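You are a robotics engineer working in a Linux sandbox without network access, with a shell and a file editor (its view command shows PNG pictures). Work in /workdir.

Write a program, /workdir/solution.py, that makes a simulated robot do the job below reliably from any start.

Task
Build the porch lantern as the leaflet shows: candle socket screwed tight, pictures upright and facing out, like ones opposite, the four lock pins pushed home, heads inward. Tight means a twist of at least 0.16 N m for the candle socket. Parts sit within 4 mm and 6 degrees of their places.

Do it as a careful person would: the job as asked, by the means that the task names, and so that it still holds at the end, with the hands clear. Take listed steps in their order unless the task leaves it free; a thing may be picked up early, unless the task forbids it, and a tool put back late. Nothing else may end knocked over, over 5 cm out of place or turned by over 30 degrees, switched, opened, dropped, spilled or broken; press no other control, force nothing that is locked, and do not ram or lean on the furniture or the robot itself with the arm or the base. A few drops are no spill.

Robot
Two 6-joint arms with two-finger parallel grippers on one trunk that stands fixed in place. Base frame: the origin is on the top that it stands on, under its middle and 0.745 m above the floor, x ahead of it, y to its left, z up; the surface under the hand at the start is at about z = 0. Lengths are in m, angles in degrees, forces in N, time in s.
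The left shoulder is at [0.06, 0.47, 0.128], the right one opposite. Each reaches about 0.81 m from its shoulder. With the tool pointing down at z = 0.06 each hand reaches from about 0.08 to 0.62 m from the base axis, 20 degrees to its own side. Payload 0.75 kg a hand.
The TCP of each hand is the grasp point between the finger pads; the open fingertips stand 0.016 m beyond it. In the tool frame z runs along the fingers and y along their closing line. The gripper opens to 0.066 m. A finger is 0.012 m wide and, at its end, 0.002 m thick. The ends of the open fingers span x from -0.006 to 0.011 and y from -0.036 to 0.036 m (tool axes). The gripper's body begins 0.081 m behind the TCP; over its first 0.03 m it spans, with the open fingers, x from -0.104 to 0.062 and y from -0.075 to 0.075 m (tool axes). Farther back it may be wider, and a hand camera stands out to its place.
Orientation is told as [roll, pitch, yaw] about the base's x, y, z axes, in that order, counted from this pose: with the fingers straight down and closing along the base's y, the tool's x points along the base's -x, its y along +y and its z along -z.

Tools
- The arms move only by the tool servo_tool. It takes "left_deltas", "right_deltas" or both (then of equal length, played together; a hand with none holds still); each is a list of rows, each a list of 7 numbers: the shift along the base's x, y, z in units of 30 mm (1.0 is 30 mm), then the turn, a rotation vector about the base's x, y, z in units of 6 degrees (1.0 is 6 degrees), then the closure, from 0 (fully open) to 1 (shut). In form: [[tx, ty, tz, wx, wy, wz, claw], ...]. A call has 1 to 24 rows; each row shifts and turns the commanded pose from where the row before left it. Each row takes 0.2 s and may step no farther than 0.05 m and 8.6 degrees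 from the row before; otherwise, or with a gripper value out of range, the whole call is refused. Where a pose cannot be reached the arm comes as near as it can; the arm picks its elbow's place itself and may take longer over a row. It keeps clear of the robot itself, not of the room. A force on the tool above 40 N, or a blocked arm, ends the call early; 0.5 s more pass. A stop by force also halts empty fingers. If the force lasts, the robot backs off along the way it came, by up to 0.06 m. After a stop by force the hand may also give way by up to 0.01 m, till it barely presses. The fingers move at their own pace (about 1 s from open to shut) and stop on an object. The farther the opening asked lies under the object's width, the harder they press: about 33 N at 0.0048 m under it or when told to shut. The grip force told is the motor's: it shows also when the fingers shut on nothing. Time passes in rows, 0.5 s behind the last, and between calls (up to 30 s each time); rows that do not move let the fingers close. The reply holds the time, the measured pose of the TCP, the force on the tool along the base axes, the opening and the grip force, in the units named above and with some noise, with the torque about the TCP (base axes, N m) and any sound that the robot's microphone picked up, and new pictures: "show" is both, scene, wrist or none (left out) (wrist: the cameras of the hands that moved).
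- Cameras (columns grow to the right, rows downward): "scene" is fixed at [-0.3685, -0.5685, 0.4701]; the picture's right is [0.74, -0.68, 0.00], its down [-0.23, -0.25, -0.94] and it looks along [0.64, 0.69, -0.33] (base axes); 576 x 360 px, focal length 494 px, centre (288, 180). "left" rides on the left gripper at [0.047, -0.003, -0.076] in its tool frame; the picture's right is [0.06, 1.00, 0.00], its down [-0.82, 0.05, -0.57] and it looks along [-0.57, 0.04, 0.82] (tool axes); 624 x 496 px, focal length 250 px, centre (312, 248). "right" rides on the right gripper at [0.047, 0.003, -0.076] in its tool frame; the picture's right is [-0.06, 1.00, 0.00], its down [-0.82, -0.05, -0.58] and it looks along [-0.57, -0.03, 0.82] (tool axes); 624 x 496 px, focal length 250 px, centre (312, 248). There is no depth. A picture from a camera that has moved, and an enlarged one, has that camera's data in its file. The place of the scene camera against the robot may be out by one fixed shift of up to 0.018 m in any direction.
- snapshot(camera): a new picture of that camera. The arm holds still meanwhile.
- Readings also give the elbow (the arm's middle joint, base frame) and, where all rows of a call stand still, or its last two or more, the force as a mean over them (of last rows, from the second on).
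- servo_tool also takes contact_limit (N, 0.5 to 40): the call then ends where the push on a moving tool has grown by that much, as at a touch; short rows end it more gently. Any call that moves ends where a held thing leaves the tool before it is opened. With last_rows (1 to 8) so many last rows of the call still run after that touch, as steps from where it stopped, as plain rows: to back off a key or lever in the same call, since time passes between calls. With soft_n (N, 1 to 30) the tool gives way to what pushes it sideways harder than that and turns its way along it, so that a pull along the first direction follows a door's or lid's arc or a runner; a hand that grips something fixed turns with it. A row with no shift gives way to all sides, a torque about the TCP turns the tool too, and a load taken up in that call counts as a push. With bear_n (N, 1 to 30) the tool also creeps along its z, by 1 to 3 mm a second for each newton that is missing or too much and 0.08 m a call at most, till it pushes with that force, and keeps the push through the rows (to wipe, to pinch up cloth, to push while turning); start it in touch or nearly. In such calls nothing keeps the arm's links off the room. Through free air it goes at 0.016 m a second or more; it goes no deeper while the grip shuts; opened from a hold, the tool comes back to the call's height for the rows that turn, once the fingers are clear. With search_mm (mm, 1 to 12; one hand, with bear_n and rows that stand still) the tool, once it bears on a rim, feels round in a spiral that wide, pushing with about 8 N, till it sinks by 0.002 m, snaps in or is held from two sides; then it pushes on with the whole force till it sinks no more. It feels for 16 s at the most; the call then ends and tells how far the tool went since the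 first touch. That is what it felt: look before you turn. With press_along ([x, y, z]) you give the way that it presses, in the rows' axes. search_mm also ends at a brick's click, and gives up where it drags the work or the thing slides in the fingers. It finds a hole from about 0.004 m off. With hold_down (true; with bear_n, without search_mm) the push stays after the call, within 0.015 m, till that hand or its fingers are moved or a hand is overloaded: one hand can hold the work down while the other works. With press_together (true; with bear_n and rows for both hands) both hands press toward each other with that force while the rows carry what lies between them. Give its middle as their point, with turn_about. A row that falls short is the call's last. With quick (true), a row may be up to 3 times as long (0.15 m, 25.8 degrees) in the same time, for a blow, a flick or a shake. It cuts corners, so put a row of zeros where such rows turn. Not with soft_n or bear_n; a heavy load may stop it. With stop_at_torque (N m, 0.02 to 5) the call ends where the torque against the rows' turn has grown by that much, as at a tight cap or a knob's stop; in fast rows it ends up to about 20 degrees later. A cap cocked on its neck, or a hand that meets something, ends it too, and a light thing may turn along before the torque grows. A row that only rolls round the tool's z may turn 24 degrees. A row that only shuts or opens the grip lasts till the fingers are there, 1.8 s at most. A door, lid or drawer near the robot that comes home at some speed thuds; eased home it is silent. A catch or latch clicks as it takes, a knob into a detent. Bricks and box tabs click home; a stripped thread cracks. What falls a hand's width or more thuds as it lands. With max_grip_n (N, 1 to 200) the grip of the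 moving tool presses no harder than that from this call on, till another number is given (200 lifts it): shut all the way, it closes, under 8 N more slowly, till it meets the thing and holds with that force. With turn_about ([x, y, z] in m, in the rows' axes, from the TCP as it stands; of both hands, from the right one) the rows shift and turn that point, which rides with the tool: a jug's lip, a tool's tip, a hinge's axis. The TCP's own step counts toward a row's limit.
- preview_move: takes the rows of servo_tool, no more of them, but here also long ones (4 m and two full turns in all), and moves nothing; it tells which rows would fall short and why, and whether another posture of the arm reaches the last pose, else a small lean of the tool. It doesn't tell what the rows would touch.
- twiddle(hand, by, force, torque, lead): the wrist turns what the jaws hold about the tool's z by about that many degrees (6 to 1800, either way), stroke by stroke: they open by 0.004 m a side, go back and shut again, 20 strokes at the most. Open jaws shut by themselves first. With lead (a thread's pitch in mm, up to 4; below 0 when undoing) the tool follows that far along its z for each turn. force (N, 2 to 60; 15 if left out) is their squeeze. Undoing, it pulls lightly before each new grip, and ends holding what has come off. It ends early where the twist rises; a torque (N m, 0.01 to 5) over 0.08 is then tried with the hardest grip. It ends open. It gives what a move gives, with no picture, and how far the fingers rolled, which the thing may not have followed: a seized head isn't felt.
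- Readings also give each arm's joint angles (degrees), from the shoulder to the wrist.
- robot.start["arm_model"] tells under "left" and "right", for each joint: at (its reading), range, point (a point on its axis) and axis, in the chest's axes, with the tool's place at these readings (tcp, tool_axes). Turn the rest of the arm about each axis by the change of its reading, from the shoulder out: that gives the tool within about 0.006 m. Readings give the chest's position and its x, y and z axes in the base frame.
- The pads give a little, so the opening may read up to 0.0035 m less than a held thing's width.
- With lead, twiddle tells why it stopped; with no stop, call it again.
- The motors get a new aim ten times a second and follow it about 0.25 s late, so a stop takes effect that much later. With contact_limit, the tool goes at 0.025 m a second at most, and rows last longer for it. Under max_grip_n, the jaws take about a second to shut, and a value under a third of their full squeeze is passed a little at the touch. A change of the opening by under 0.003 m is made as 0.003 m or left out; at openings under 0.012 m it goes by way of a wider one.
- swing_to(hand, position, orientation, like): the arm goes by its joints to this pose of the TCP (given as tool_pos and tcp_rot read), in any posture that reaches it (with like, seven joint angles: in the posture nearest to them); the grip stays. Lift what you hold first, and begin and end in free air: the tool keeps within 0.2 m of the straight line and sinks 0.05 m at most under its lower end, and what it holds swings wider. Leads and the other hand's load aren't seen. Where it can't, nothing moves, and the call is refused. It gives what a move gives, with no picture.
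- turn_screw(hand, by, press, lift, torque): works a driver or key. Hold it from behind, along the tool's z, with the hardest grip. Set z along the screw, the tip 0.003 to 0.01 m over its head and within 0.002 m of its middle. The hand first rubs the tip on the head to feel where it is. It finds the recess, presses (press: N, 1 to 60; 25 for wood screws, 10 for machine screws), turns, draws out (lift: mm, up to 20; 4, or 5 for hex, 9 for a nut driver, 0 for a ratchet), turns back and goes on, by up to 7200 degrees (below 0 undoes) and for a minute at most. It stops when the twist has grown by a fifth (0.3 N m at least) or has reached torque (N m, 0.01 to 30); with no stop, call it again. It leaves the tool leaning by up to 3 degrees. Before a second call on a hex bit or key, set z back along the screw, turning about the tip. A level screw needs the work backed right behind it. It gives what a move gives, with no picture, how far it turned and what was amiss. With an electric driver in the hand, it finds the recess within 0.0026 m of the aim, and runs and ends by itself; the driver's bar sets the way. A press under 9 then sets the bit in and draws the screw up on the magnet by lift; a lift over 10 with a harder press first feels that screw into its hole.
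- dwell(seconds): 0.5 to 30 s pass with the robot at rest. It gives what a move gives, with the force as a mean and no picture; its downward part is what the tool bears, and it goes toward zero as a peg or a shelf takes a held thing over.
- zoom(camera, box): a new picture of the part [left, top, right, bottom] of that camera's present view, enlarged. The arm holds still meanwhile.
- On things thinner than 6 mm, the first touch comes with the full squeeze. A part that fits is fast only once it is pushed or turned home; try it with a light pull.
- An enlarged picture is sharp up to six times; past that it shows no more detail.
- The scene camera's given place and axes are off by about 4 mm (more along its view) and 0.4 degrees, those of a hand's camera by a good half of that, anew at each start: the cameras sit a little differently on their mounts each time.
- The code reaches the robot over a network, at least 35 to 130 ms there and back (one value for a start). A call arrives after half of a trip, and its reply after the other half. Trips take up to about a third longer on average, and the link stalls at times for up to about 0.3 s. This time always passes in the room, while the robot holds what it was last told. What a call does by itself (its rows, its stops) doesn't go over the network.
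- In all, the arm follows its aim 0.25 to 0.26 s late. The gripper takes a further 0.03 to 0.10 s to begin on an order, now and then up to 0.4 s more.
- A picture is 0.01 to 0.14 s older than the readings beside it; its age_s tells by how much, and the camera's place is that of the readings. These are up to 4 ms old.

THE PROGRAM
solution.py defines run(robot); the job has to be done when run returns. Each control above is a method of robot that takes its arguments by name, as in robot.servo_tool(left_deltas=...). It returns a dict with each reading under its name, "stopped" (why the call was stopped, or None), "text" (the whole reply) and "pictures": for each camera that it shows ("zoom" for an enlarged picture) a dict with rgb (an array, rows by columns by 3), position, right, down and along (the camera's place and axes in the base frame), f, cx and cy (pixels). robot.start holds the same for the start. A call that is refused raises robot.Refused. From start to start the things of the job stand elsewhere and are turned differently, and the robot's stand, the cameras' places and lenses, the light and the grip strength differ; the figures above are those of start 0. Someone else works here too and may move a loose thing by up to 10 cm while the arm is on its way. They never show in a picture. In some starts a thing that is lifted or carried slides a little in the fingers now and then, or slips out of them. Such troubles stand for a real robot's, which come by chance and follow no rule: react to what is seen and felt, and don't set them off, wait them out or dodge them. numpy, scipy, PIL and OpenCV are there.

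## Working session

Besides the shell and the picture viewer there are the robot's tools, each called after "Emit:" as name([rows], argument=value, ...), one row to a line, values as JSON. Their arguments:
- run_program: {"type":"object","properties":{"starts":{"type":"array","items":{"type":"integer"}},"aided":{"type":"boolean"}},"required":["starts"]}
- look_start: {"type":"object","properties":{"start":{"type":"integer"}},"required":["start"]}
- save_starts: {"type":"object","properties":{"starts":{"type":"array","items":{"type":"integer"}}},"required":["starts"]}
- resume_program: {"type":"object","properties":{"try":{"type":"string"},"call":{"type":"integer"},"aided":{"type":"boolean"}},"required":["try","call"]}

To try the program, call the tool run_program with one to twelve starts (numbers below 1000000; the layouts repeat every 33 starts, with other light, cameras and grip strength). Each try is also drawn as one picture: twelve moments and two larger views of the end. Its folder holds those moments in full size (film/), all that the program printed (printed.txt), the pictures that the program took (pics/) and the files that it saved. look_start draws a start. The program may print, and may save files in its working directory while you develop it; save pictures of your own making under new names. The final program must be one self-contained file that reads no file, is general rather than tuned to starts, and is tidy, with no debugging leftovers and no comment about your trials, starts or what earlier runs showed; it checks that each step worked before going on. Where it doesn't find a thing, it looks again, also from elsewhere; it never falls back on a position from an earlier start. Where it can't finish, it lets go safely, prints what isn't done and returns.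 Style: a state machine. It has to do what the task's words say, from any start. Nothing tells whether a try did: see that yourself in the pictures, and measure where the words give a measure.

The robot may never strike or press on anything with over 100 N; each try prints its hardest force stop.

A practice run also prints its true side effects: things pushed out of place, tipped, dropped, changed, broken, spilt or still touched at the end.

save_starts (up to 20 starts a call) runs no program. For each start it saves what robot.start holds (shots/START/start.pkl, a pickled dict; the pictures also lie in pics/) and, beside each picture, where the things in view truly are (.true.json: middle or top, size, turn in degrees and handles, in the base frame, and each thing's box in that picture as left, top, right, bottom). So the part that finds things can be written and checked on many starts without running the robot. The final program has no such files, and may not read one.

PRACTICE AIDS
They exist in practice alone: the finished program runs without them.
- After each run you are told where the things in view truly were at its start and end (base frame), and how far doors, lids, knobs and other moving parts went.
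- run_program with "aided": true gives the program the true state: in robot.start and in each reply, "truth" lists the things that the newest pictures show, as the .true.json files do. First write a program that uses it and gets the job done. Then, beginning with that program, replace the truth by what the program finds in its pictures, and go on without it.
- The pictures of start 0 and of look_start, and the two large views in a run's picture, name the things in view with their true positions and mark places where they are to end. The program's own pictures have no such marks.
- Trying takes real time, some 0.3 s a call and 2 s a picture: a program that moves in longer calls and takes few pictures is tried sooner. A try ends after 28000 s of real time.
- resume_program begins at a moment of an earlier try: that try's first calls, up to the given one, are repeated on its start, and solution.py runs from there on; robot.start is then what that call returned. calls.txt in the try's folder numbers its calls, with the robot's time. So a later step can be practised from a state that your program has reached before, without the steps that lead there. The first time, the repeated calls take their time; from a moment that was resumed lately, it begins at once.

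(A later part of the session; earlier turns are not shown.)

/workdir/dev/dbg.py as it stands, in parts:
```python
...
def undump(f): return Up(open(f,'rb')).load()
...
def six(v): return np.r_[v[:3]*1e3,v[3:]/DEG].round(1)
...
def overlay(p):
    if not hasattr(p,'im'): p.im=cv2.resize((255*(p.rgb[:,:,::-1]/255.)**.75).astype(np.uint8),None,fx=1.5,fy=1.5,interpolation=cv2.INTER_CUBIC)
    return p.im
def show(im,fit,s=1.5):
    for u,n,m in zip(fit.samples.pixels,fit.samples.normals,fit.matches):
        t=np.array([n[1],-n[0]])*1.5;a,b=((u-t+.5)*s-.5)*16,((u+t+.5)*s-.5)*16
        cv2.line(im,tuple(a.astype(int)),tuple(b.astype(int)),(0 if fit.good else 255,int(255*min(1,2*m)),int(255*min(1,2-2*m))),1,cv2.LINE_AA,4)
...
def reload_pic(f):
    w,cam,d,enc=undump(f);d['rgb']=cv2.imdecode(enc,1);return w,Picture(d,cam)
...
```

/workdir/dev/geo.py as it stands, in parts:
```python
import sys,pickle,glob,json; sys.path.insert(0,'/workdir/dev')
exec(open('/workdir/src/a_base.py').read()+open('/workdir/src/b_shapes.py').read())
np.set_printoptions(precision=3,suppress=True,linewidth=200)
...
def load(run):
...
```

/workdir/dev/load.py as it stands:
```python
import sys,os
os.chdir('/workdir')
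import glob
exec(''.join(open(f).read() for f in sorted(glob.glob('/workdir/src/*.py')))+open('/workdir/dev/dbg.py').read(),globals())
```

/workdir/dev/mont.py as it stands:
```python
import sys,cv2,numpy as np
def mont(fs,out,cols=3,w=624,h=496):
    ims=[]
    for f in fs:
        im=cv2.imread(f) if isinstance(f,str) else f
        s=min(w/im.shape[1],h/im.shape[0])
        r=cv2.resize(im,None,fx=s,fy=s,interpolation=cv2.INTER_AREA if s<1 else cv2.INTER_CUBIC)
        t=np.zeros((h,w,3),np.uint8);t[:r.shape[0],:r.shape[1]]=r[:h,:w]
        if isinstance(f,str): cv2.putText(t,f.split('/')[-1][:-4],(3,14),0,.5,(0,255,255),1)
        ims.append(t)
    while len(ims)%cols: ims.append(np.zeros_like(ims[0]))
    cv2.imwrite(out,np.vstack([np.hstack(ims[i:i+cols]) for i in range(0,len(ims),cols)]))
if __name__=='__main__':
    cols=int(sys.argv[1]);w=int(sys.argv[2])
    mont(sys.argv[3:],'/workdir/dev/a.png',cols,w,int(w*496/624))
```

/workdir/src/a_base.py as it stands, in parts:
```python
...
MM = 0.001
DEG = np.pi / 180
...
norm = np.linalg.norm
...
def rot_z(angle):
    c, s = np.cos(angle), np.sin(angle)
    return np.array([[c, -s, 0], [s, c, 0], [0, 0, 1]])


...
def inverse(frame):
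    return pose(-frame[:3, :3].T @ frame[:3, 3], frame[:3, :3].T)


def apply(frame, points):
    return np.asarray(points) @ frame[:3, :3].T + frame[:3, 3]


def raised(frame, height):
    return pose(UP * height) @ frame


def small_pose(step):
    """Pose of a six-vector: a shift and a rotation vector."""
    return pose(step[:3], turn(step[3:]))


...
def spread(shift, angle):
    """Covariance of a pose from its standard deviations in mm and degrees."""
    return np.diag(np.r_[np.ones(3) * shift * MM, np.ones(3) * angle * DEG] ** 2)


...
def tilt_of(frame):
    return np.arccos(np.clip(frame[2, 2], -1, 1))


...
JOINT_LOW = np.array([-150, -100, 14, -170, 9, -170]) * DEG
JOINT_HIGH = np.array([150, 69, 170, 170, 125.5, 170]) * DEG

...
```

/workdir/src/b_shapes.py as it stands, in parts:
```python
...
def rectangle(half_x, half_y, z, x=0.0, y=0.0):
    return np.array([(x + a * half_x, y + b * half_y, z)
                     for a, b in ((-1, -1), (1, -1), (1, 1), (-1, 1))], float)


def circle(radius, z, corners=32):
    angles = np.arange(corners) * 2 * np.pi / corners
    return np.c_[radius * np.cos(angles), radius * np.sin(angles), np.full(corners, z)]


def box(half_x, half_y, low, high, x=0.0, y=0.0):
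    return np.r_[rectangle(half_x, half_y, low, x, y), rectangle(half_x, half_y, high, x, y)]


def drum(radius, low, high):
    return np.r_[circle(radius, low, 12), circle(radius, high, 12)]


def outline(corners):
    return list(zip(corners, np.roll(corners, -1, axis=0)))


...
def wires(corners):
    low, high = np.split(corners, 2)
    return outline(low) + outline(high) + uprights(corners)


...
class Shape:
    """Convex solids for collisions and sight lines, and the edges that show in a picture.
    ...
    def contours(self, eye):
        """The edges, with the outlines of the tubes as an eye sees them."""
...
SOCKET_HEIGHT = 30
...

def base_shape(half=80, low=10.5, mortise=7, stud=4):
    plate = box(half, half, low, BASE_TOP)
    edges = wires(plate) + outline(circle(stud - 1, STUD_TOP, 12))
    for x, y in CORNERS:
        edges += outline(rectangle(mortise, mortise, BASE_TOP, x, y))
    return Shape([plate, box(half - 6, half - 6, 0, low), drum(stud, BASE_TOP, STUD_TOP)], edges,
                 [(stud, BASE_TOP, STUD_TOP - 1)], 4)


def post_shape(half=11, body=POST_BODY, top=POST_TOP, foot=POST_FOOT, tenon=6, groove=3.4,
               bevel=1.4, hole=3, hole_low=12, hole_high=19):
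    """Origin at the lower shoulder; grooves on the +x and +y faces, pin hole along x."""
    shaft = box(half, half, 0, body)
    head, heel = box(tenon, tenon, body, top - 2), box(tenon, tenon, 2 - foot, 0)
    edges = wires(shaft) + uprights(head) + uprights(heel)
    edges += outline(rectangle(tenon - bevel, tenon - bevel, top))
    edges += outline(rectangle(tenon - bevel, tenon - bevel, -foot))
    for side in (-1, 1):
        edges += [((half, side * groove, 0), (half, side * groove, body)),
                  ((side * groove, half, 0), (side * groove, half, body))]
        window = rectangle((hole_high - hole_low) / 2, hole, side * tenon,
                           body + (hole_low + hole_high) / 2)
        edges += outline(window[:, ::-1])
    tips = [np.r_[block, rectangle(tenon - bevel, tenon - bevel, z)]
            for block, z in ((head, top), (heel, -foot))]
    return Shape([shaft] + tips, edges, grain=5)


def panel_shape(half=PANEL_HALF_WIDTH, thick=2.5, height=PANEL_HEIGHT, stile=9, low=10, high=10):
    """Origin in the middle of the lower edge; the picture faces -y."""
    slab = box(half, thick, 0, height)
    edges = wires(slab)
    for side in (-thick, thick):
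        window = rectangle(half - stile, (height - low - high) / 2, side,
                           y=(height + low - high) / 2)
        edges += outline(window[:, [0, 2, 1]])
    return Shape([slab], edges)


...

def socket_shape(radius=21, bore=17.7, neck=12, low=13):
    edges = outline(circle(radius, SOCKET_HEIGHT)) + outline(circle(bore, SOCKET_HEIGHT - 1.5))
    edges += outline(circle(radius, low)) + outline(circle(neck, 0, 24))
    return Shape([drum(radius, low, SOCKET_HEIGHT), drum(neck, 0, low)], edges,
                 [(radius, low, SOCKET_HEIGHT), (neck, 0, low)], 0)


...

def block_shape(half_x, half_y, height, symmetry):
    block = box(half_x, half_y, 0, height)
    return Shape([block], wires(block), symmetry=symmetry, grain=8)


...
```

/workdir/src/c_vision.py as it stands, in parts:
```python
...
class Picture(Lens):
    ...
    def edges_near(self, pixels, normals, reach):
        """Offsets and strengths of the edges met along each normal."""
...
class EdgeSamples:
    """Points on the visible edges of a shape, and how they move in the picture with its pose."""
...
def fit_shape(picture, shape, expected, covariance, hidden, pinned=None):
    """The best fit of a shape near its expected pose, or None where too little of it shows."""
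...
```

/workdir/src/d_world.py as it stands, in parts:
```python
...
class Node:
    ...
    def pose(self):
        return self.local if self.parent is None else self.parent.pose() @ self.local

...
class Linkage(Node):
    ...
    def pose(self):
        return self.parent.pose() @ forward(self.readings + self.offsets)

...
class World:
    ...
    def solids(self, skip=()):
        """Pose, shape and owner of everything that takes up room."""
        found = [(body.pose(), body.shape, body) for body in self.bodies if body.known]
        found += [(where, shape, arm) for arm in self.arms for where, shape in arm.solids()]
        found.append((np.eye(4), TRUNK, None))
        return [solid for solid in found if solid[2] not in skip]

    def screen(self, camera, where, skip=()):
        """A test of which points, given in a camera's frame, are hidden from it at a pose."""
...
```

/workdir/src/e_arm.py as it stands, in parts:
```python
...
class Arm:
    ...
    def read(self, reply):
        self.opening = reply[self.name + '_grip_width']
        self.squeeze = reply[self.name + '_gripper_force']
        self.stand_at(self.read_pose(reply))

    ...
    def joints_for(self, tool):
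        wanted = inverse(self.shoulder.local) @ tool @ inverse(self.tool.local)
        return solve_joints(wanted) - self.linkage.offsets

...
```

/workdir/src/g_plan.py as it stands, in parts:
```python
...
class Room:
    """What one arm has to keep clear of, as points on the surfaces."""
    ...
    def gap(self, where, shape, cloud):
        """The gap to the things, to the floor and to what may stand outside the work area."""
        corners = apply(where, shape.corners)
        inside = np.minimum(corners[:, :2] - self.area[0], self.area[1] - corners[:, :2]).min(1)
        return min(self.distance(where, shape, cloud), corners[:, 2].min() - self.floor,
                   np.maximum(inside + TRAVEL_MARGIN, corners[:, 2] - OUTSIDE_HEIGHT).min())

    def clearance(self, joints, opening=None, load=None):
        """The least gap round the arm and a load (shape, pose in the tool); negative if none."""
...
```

```bash
cd /workdir && python - <<'E'
import pickle
s=pickle.load(open('shots/0/start.pkl','rb'))
for j in s['arm_model']['left']['joints'] if 'joints' in s['arm_model']['left'] else s['arm_model']['left'].items(): print(j)
print(s['left_joint angles'])
E
cat dev/kin.py | head -40; ls runs/018_start0/film | head -20
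```

```text
('at', [50.82, 11.77, 0.0, 66.51, -0.02, 102.67, 50.61])
('range', [[-175.0, 175.0], [-104.0, 70.0], [0.0, 0.0], [2.0, 178.0], [-175.0, 175.0], [-105.0, 126.0], [-175.0, 175.0]])
('point', [[0.06, 0.47, -0.048], [0.06, 0.47, 0.0], [0.06, 0.47, 0.0], [0.1355, 0.3774, 0.2816], [0.2592, 0.2256, 0.3222], [0.321, 0.1497, 0.3425], [0.32, 0.151, 0.2378]])
('axis', [[0.0, 0.0, -1.0], [0.7752, 0.6317, 0.0], [0.0, 0.0, 0.0], [0.7752, 0.6317, 0.0], [-0.6185, 0.759, -0.2032], [0.7752, 0.6317, 0.0003], [0.0102, -0.013, 0.9999]])
('slides', [False, False, False, False, False, False, False])
('tcp', [0.3191, 0.1523, 0.1428])
('tool_axes', [[-1.0, 0.0029, 0.0094], [0.003, 0.9999, 0.013], [-0.0094, 0.013, -0.9999]])
[50.8, 11.8, 0.0, 66.5, 0.0, 102.7, 50.6]
import numpy as np
from scipy.spatial.transform import Rotation as Rot
def rx(a): c,s=np.cos(a),np.sin(a); return np.array([[1,0,0],[0,c,-s],[0,s,c]])
def ry(a): c,s=np.cos(a),np.sin(a); return np.array([[c,0,s],[0,1,0],[-s,0,c]])
def rz(a): c,s=np.cos(a),np.sin(a); return np.array([[c,-s,0],[s,c,0],[0,0,1]])
def pose(R=None,p=(0,0,0)):
    T=np.eye(4); T[:3,3]=p
    if R is not None: T[:3,:3]=R
    return T
def inv(T): return pose(T[:3,:3].T,-T[:3,:3].T@T[:3,3])
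def rv(R): return Rot.from_matrix(R[:3,:3]).as_rotvec()
def ex(v): return Rot.from_rotvec(v).as_matrix()
DOWN=np.diag([-1.,1,-1])
SIDE={'left':-1,'right':1}
UP=np.array([.06,0,.3]);FORE=.3;HAND=.1997
LO=np.radians([-175,-104,2,-175,-105,-175]);HI=np.radians([175,70,178,175,126,175])
def shoulder(h): return np.array([.06,-.47*SIDE[h],.128])
def read_pose(r,h): return pose(Rot.from_euler('xyz',r[h+'_tcp_rot'],degrees=True).as_matrix()@DOWN,r[h+'_tool_pos'])
def read_q(r,h):
    j=np.radians(r[h+'_joint angles']);s=SIDE[h]
    return np.array([s*j[0],j[1],j[3],s*j[4],j[5],s*j[6]])
def chain(h,q):
    p0=shoulder(h);R1=rz(q[0]);R2=R1@ry(q[1]);p1=p0+R2@UP;R3=R2@ry(q[2]);p2=p1+R3[:,2]*FORE
    R4=R3@rz(q[3]);R5=R4@ry(q[4]);R6=R5@rz(q[5]);p3=p2+R6[:,2]*HAND
    return pose(R6,p3),np.array([p0,p0,p1,p2,p2,p2]),np.array([R1[:,2],R1[:,1],R1[:,1],R3[:,2],R4[:,1],R5[:,2]])
def fk(h,q): return chain(h,q)[0]
def jac(h,q):
    T,P,A=chain(h,q); return np.vstack([np.cross(A,T[:3,3]-P).T,A.T])
def ik(h,T,flip=False):
    w=T[:3,3]-HAND*T[:3,2]-shoulder(h);az=np.arctan2(w[1],w[0]);r=np.hypot(w[0],w[1]);d=np.linalg.norm(w)
    L=np.linalg.norm(UP);off=np.arctan2(UP[0],UP[2])
    c=(d*d-L*L-FORE**2)/(2*L*FORE)
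    if abs(c)>1: return None
    b=np.arccos(c);a=np.arctan2(r,w[2])-np.arctan2(FORE*np.sin(b),L+FORE*np.cos(b))
    q2=a-off;q3=b+off
    M=(rz(az)@ry(q2+q3)).T@T[:3,:3];s=-1 if flip else 1
    return np.array([az,q2,q3,np.arctan2(s*M[1,2],s*M[0,2]),s*np.arccos(np.clip(M[2,2],-1,1)),np.arctan2(s*M[2,1],-s*M[2,0])])
00_0s.png
01_28s.png
02_53s.png
03_84s.png
04_109s.png
05_138s.png
06_165s.png
07_209s.png
08_255s.png
09_328s.png
10_391s.png
11_460s.png
```

```bash
cd /workdir && cat > dev/t.py <<'E'
exec(open('/workdir/dev/load.py').read())
job,_,_=undump('runs/018_start0/end.pkl')
a=job.left;r=Room(a)
print(a.joints/DEG,r.clearance(a.joints))
for h in (0,.01,.03,.07,.12,.18):
    j=a.joints_for(raised(a.pose(),h));print(h,j/DEG,r.clearance(j),[round(r.gap(*s,r.cloud),3) for s in a.solids(j)[:3]])
E
python dev/t.py
```

```text
[ -40.62   -2.58  175.11  152.54   81.17 -155.57] -1.0
0 [ -40.62   -2.58  175.11  152.54   81.17 -155.57] -1.0 [0.035, 0.035, np.float64(-0.01)]
0.01 [ -40.65   -8.91  174.9   151.81   75.49 -152.25] -1.0 [0.035, 0.035, np.float64(-0.01)]
0.03 [ -40.69  -20.59  173.88  149.26   64.64 -145.19] -1.0 [0.035, 0.035, np.float64(-0.01)]
0.07 [ -40.78  -38.02  169.9   140.11   47.49 -129.44] 0.0012778919903242677 [0.035, 0.035, np.float64(0.006)]
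0.12 [ -40.88  -49.65  162.71  122.94   35.36 -107.1 ] 0.025 [0.035, 0.035, np.float64(0.043)]
0.18 [-41.01 -54.88 152.43  99.2   30.25 -79.28] 0.025 [0.035, 0.035, 0.035]
```

```bash
cd /workdir && sed -i 's/JOINT_HIGH = np.array(\[150, 69, 170, 170, 125.5, 170\])/JOINT_HIGH = np.array([150, 69, 152, 170, 125.5, 170])/' src/a_base.py && cat > dev/dims.py <<'E'
# usage: dims.py kind bodyexpr params "overrides" pkl...
exec(open('/workdir/dev/load.py').read())
import inspect
kind=sys.argv[1];fn=globals()[kind+'_shape'];par={k:v.default for k,v in inspect.signature(fn).parameters.items()}
par.update(eval('dict('+sys.argv[4]+')'));names=[n for n in sys.argv[3].split(',') if n]
W=[reload_pic(f) for f in sys.argv[5:]];L=[]
for w,p in W:
    for i in eval(sys.argv[2]):
        b=[x for x in w.bodies if x.name==kind][i];C=p.camera.pose();scr=w.screen(p.camera,C,[b])
        L.append(dict(p=p,i=i,C=C,T=b.pose(),hid=(lambda scr:lambda X,rel:scr(apply(rel,X)))(scr),d=np.zeros(6)))
T={l['i']:l['T'] for l in L};ids=list(T)
if kind=='post':
    for i in ids:
        sc=[sum(getattr(fit_shape(l['p'],fn(**par),inverse(l['C'])@T[i]@pose(rotation=rot_z(k*np.pi/2)),spread(1.5,1.5),l['hid']),'support',0) for l in L if l['i']==i) for k in range(4)];print(np.array(sc));T[i]=T[i]@pose(rotation=rot_z(np.argmax(sc)*np.pi/2))
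n=len(names);N=n+6*len(ids)+6*len(L)
for it,width in enumerate((5,4,3,3,2,2,1.5,1.2,1,1,1,1)):
    sh=fn(**par);H=np.zeros((N,N));g=np.zeros(N);H[:n,:n]+=np.eye(n)*.3;sup=[]
    alt=[fn(**{**par,k:par[k]+.01}) for k in names]
    for j,l in enumerate(L):
        rel=inverse(l['C'])@T[l['i']]@small_pose(l['d']);s=EdgeSamples(l['p'],sh,rel,lambda X:l['hid'](X,rel))
        a=n+6*len(ids)+6*j;Si=np.linalg.inv(spread(.5,.2));H[a:a+6,a:a+6]+=Si;g[a:a+6]-=Si@l['d']
        if len(s)<10: continue
        eye=inverse(rel)[:3,3];E=sh.contours(eye);v=E[:,1]-E[:,0];t=(((s.points[:,None]-E[:,0])*v).sum(2)/((v*v).sum(1)+1e-15)).clip(0,1)
        e=norm(E[:,0]+t[...,None]*v-s.points[:,None],axis=2).argmin(1);t=t[np.arange(len(e)),e][:,None]
        J=np.zeros((len(s),N))
        for k,o in enumerate(alt):
            dE=(o.contours(eye)-E)[e]*100;J[:,k]=(s.across[:,:3]*(dE[:,0]*(1-t)+dE[:,1]*t)).sum(1)
        b=n+6*ids.index(l['i']);J[:,b:b+6]=J[:,a:a+6]=s.across
        tol=np.hypot(.6,.2*MM*s.scale)*width;off,st=l['p'].edges_near(s.pixels,s.normals,min(20,2.5*tol.max()))
        m=st*np.exp(-(off/tol[:,None])**2/2);tot=m.sum(1)+1e-9;w=tot/(tot+.3)/(.16+(.2*MM*s.scale)**2*np.maximum(1,10*MM/s.spacing))
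        H+=(J.T*w)@J;g+=(J.T*w)@((m*off).sum(1)/tot);sup.append(m.max(1).mean())
        l['f']=type('F',(),dict(samples=s,matches=m.max(1),good=True))
    for q in range(len(ids)): H[n+6*q:n+6*q+6,n+6*q:n+6*q+6]+=np.linalg.inv(spread(5,2))
    x=np.linalg.solve(H,g)
    for k,nme in enumerate(names): par[nme]+=x[k]
    for q,i in enumerate(ids): T[i]=T[i]@small_pose(x[n+6*q:n+6*q+6])
    for j,l in enumerate(L): l['d']=l['d']+x[n+6*len(ids)+6*j:][:6]
sd=np.sqrt(np.diag(np.linalg.inv(H)))
print(kind,{k:f'{par[k]:.2f}+-{sd[i]:.2f}' for i,k in enumerate(names)},np.array(sup))
print('z',[round(T[i][2,3]*1e3,1) for i in ids],'tilt',[round(tilt_of(T[i])/DEG,1) for i in ids],'rms cam',np.sqrt(np.mean([six(l['d'])**2 for l in L],0)))
for l in L:
    if 'f' in l: show(overlay(l['p']),l['f'])
from mont import mont
mont([overlay(p) for w,p in W],f'dev/d_{kind}.png',3,660,525)
E
rm dev/d_*.png; f(){ for k in "$@"; do printf "runs/018_start0/w%03d.pkl " $k; done; }
python dev/dims.py socket [0] bore,neck,low "" $(f 69 70 71 72 73)
python dev/dims.py candle [0] height "height=54" $(f 79 80 81 82)
python dev/dims.py pin [2] back,half,height,shank,low,high,taper,tip "" $(f 83 84 85 86 87)
python dev/dims.py post [0,1,2,3] body,top,tenon,groove,bevel,hole,hole_low,hole_high,half "" $(f 88 89 90 91 92)
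python dev/dims.py frame [0] thick,hole,window,bar "" $(f 93 94)
python dev/dims.py base [0] low,mortise,stud "" $(f 2 3 4 5 6 7)
```

```text
socket {'bore': '17.70+-1.83', 'neck': '12.29+-0.12', 'low': '12.78+-0.12'} [0.91 0.91 0.89 0.32 0.91]
z [np.float64(0.3)] tilt [np.float64(0.3)] rms cam [0.71 0.91 0.38 0.12 0.06 0.  ]
candle {'height': '50.95+-0.23'} [0.59 0.73 0.49 0.98]
z [np.float64(1.5)] tilt [np.float64(0.4)] rms cam [0.46 0.55 0.43 0.1  0.05 0.  ]
pin {'back': '13.61+-0.12', 'half': '5.87+-0.05', 'height': '15.20+-0.25', 'shank': '2.68+-0.05', 'low': '-0.08+-0.32', 'high': '5.39+-0.29', 'taper': '21.59+-0.76', 'tip': '1.61+-0.20'} [0.84 0.79 0.77 0.88 0.85]
z [np.float64(0.6)] tilt [np.float64(0.3)] rms cam [0.21 0.42 0.28 0.   0.   0.  ]
[2.84 2.1  2.6  3.38]
[2.77 1.78 1.51 2.15]
[4.62 3.35 2.97 3.92]
[3.33 2.83 3.38 4.2 ]
post {'body': '139.40+-0.17', 'top': '170.29+-0.20', 'tenon': '5.96+-0.02', 'groove': '3.29+-0.03', 'bevel': '1.54+-0.12', 'hole': '3.00+-0.08', 'hole_low': '11.65+-0.11', 'hole_high': '18.85+-0.12', 'half': '10.82+-0.01'} [0.86 0.76 0.92 0.84 0.94 0.89 0.91 0.92 0.81 0.97 0.95 0.9  0.88 0.91 0.9  0.94 0.85]
z [np.float64(31.9), np.float64(31.7), np.float64(31.7), np.float64(32.0)] tilt [np.float64(0.3), np.float64(0.4), np.float64(0.3), np.float64(0.3)] rms cam [0.33 0.34 0.14 0.08 0.05 0.17]
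frame {'thick': '12.95+-0.08', 'hole': '6.58+-0.05', 'window': '46.12+-0.04', 'bar': '12.01+-0.04'} [0.83 0.84]
z [np.float64(-0.3)] tilt [np.float64(0.2)] rms cam [0.5 0.  0.3 0.1 0.1 0. ]
base {'low': '10.67+-0.06', 'mortise': '6.91+-0.03', 'stud': '3.95+-0.07'} [0.87 0.32 0.94 0.85 0.91 0.86]
z [np.float64(0.1)] tilt [np.float64(0.4)] rms cam [0.67 0.86 0.77 0.26 0.66 0.68]
```

```bash
cd /workdir && python - <<'E'
import cv2,numpy as np
a=[cv2.imread(f'dev/d_{k}.png') for k in('socket','candle','pin','frame')]
cv2.imwrite('dev/a.png',np.vstack([np.hstack([a[0][:525,660:1320],a[0][525:,:660],a[1][:525,660:1320]]),np.hstack([a[1][:525,:660],a[2][525:,:660],a[2][:525,:660]]),np.hstack([a[3][:,:1320],cv2.imread('dev/d_base.png')[:525,660:1320]])]))
E
```

```text
(no output)
```

View /workdir/dev/a.png

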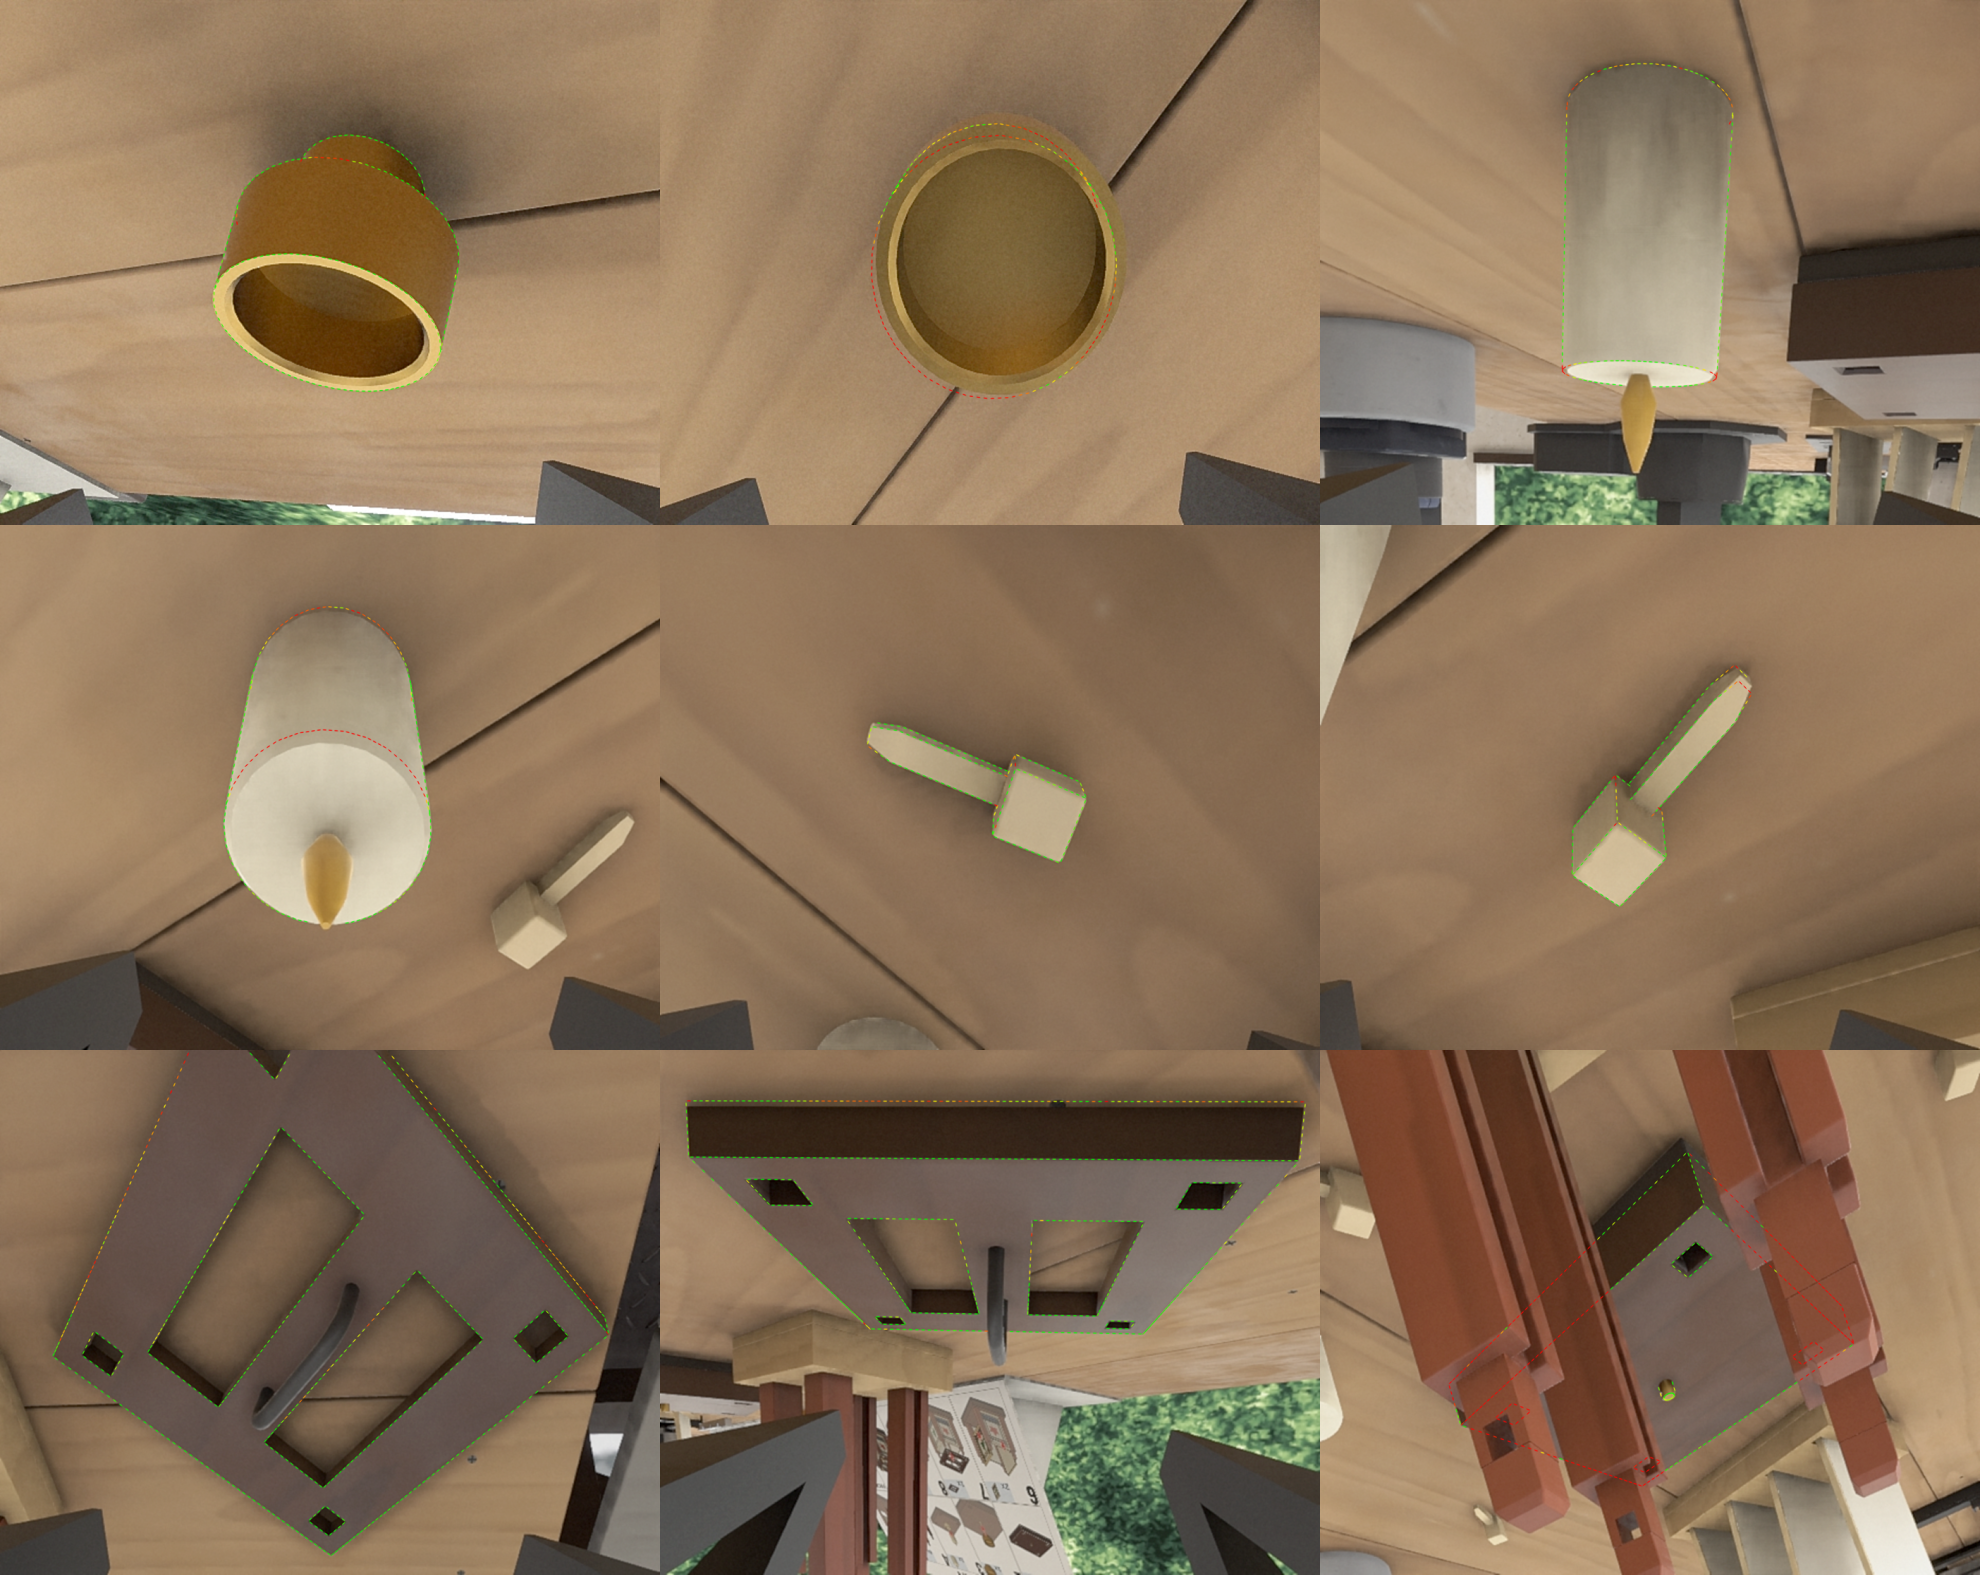

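```bash
cd /workdir && python - <<'E'
import re
p='src/b_shapes.py';s=open(p).read()
a=s.index('def socket_shape');b=s.index('def block_shape')
s=s[:a]+'''def socket_shape(radius=21, lip=19.2, bore=17.7, sunk=28.5, neck=12.2, low=13):
    edges = outline(circle(radius, SOCKET_HEIGHT)) + outline(circle(lip, SOCKET_HEIGHT))
    edges += outline(circle(bore, sunk)) + outline(circle(radius, low)) + outline(circle(neck, 0, 24))
    return Shape([drum(radius, low, sunk), drum(neck, 0, low)], edges,
                 [(radius, low, SOCKET_HEIGHT), (neck, 0, low)], 0)


def candle_shape(radius=17, low=1, high=51, rim=15.5, top=53):
    edges = outline(circle(radius, low)) + outline(circle(rim, top))
    body = np.r_[drum(radius, low, high), circle(rim, top, 12), circle(rim, 0, 12)]
    return Shape([body, drum(3.5, top, 73)], edges, [(radius, low, high)], 0)


def pin_shape(back=13.8, half=5.9, height=15.9, shank=2.7, high=6, taper=22, tip=1.6, tip_low=1,
              tip_high=5):
    """Origin on the ground under the front of the head; the tip points along +x."""
    head = box(back / 2, half, 0, height, -back / 2)
    stem = box(taper / 2, shank, 0, high, taper / 2)
    point = np.array([(26, -tip, tip_low), (26, tip, tip_low), (26, -tip, tip_high), (26, tip, tip_high)])
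    edges = wires(head) + [stem[pair] for pair in ([0, 1], [3, 2], [4, 5], [7, 6])]
    edges += list(zip(stem[[1, 2, 5, 6]], point)) + outline(point[[0, 1, 3, 2]])
    return Shape([head, np.r_[stem, point]], edges, grain=4)


'''+s[b:]
s=s.replace('def post_shape(half=11,','def post_shape(half=10.85,').replace('groove=3.4,\n               bevel=1.4','groove=3.3,\n               bevel=1.5').replace('mortise=7, stud=4','mortise=6.9, stud=4')
open(p,'w').write(s)
E
f(){ for k in "$@"; do printf "runs/018_start0/w%03d.pkl " $k; done; }
python dev/dims.py socket [0] lip,bore,sunk,neck,low "" $(f 69 70 71 73)
python dev/dims.py candle [0] low,high,rim,top "" $(f 79 80 81 82)
python dev/dims.py pin [2] back,half,height,shank,high,taper,tip,tip_low,tip_high "" $(f 83 84 85 86 87)
python dev/dims.py panel [0] half,thick,height,stile,low,high "" $(f 74 75 76 77 78)
python - <<'E'
import cv2,numpy as np
a=[cv2.imread(f'dev/d_{k}.png') for k in('socket','candle','pin','panel')]
cv2.imwrite('dev/a.png',np.vstack([np.hstack([a[0][:525,:660],a[1][:525,:660],a[2][:525,:660]]),a[3][:525]]))
E
```

```text
socket {'lip': '19.01+-0.05', 'bore': '17.76+-0.05', 'sunk': '28.81+-0.06', 'neck': '12.22+-0.11', 'low': '12.80+-0.11'} [0.94 0.9  0.87 0.93]
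z [np.float64(0.4)] tilt [np.float64(0.1)] rms cam [0.83 0.99 0.36 0.12 0.05 0.  ]
candle {'low': '1.52+-1.26', 'high': '51.00+-1.83', 'rim': '15.92+-0.09', 'top': '52.46+-1.25'} [0.8  0.83 0.89 0.83]
z [np.float64(0.7)] tilt [np.float64(0.1)] rms cam [0.51 0.3  0.22 0.   0.12 0.  ]
pin {'back': '13.66+-0.12', 'half': '5.86+-0.05', 'height': '15.29+-0.21', 'shank': '2.69+-0.05', 'high': '5.44+-0.20', 'taper': '21.87+-0.57', 'tip': '1.54+-0.16', 'tip_low': '0.45+-0.37', 'tip_high': '3.46+-0.36'} [0.86 0.81 0.77 0.87 0.86]
z [np.float64(0.6)] tilt [np.float64(0.3)] rms cam [0.21 0.42 0.28 0.   0.   0.04]
panel {'half': '53.02+-0.14', 'thick': '2.54+-0.02', 'height': '139.04+-1.72', 'stile': '8.83+-0.06', 'low': '10.00+-1.83', 'high': '9.64+-0.07'} [0.92 0.56 0.94 0.84 0.83]
z [np.float64(7.9)] tilt [np.float64(3.1)] rms cam [0.14 1.02 0.55 0.15 0.12 0.25]
```

View /workdir/dev/a.png

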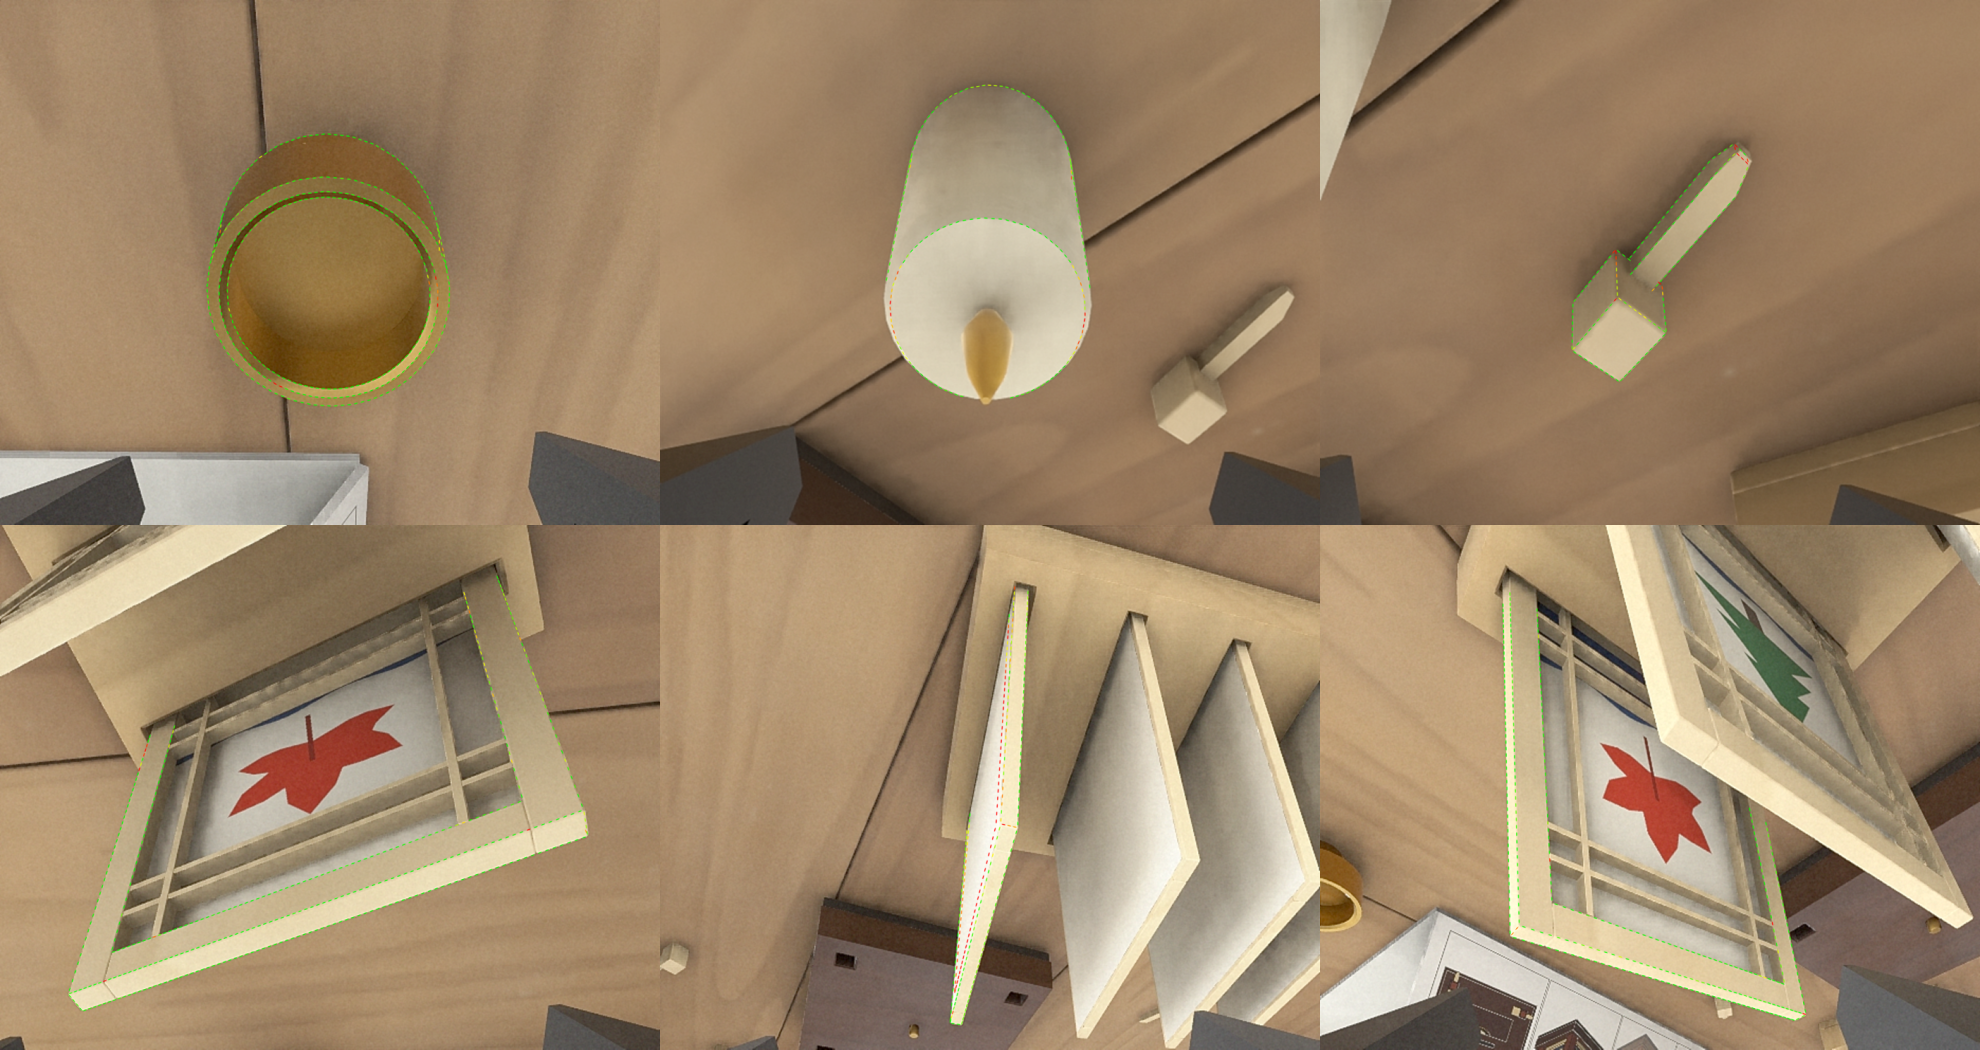

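```bash
cd /workdir && python - <<'E'
def sub(p,a,b,c=1):
    s=open(p).read();assert a in s,(p,a);open(p,'w').write(s.replace(a,b,c))
p='src/b_shapes.py'
sub(p,'lip=19.2, bore=17.7, sunk=28.5','lip=19, bore=17.75, sunk=28.8')
sub(p,'low=1, high=51, rim=15.5, top=53','low=1.5, high=51.5, rim=15.9, top=53')
sub(p,'tip_low=1,\n              tip_high=5','tip_low=1,\n              tip_high=4.2')
sub(p,'''    edges = wires(slab)
    for side in (-thick, thick):
        window = rectangle(half - stile, (height - low - high) / 2, side,
                           y=(height + low - high) / 2)
        edges += outline(window[:, [0, 2, 1]])
    return Shape([slab], edges)''','''    window = rectangle(half - stile, height / 2 - rail, -thick, y=height / 2)
    return Shape([slab], wires(slab) + outline(window[:, [0, 2, 1]]))''')
sub(p,'stile=9, low=10, high=10','stile=8.9, rail=9.7')
E
ls runs/002_start1/* runs/004_start0/* runs/005_start0/pics pics | head -80
```

```text
runs/004_start0/calls.txt
runs/004_start0/film.png
runs/004_start0/printed.txt
runs/004_start0/solution.py

pics:

runs/002_start1/pics:
000_left.json
000_left.png
000_right.json
000_right.png
000_scene.json
000_scene.png

runs/004_start0/film:
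00_0s.png
01_0s.png
02_0s.png
03_0s.png
04_0s.png
05_0s.png
06_0s.png
07_0s.png
08_0s.png
09_0s.png
10_0s.png
11_0s.png

runs/004_start0/pics:
000_left.json
000_left.png
000_right.json
000_right.png
000_scene.json
000_scene.png
001_zoom.json
001_zoom.png
002_zoom.json
002_zoom.png
003_zoom.json
003_zoom.png
004_zoom.json
004_zoom.png
005_zoom.json
005_zoom.png
006_zoom.json
006_zoom.png
007_zoom.json
007_zoom.png
008_zoom.json
008_zoom.png
009_zoom.json
009_zoom.png
010_zoom.json
010_zoom.png

runs/005_start0/pics:
000_left.json
000_left.png
000_right.json
000_right.png
000_scene.json
000_scene.png
```

```bash
cd /workdir && python dev/mont.py 5 390 runs/004_start0/pics/0{01,02,03,04,05,06,07,08,09,10}_zoom.png
```

```text
(no output)
```

View /workdir/dev/a.png

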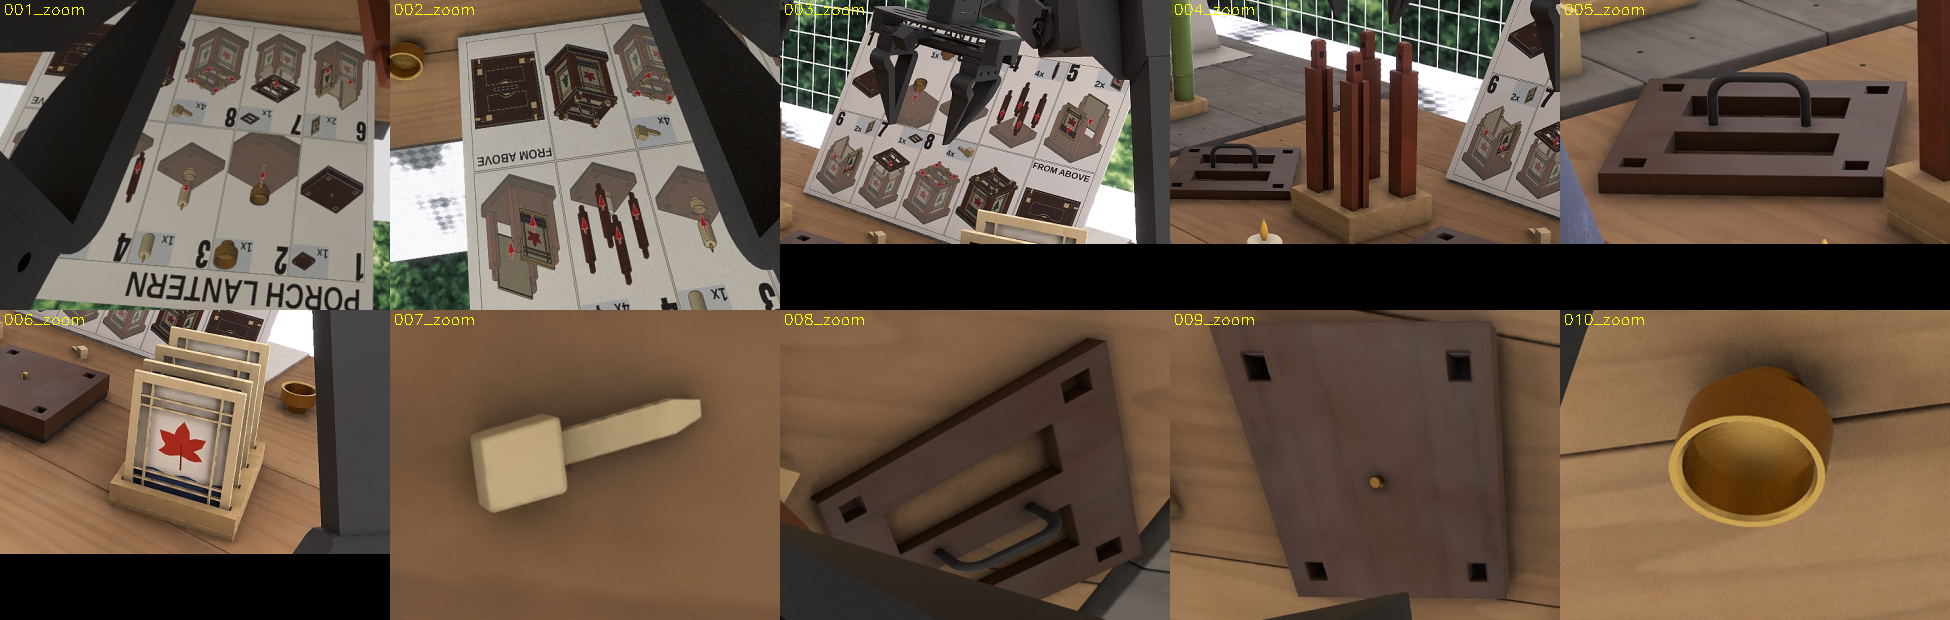

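```bash
cd /workdir && python - <<'E'
import cv2,numpy as np
a=cv2.imread('runs/004_start0/pics/003_zoom.png')[150:340,50:450];b=cv2.imread('runs/004_start0/pics/002_zoom.png')[10:280,100:480][::-1,::-1];c=cv2.imread('runs/004_start0/pics/001_zoom.png')[20:220,270:620][::-1,::-1]
g=lambda x:cv2.resize((255*(x/255.)**.6).astype(np.uint8),(1100,int(1100*x.shape[0]/x.shape[1])),interpolation=cv2.INTER_CUBIC)
cv2.imwrite('dev/a.png',np.vstack([g(a),g(b)]))
E
```

```text
(no output)
```

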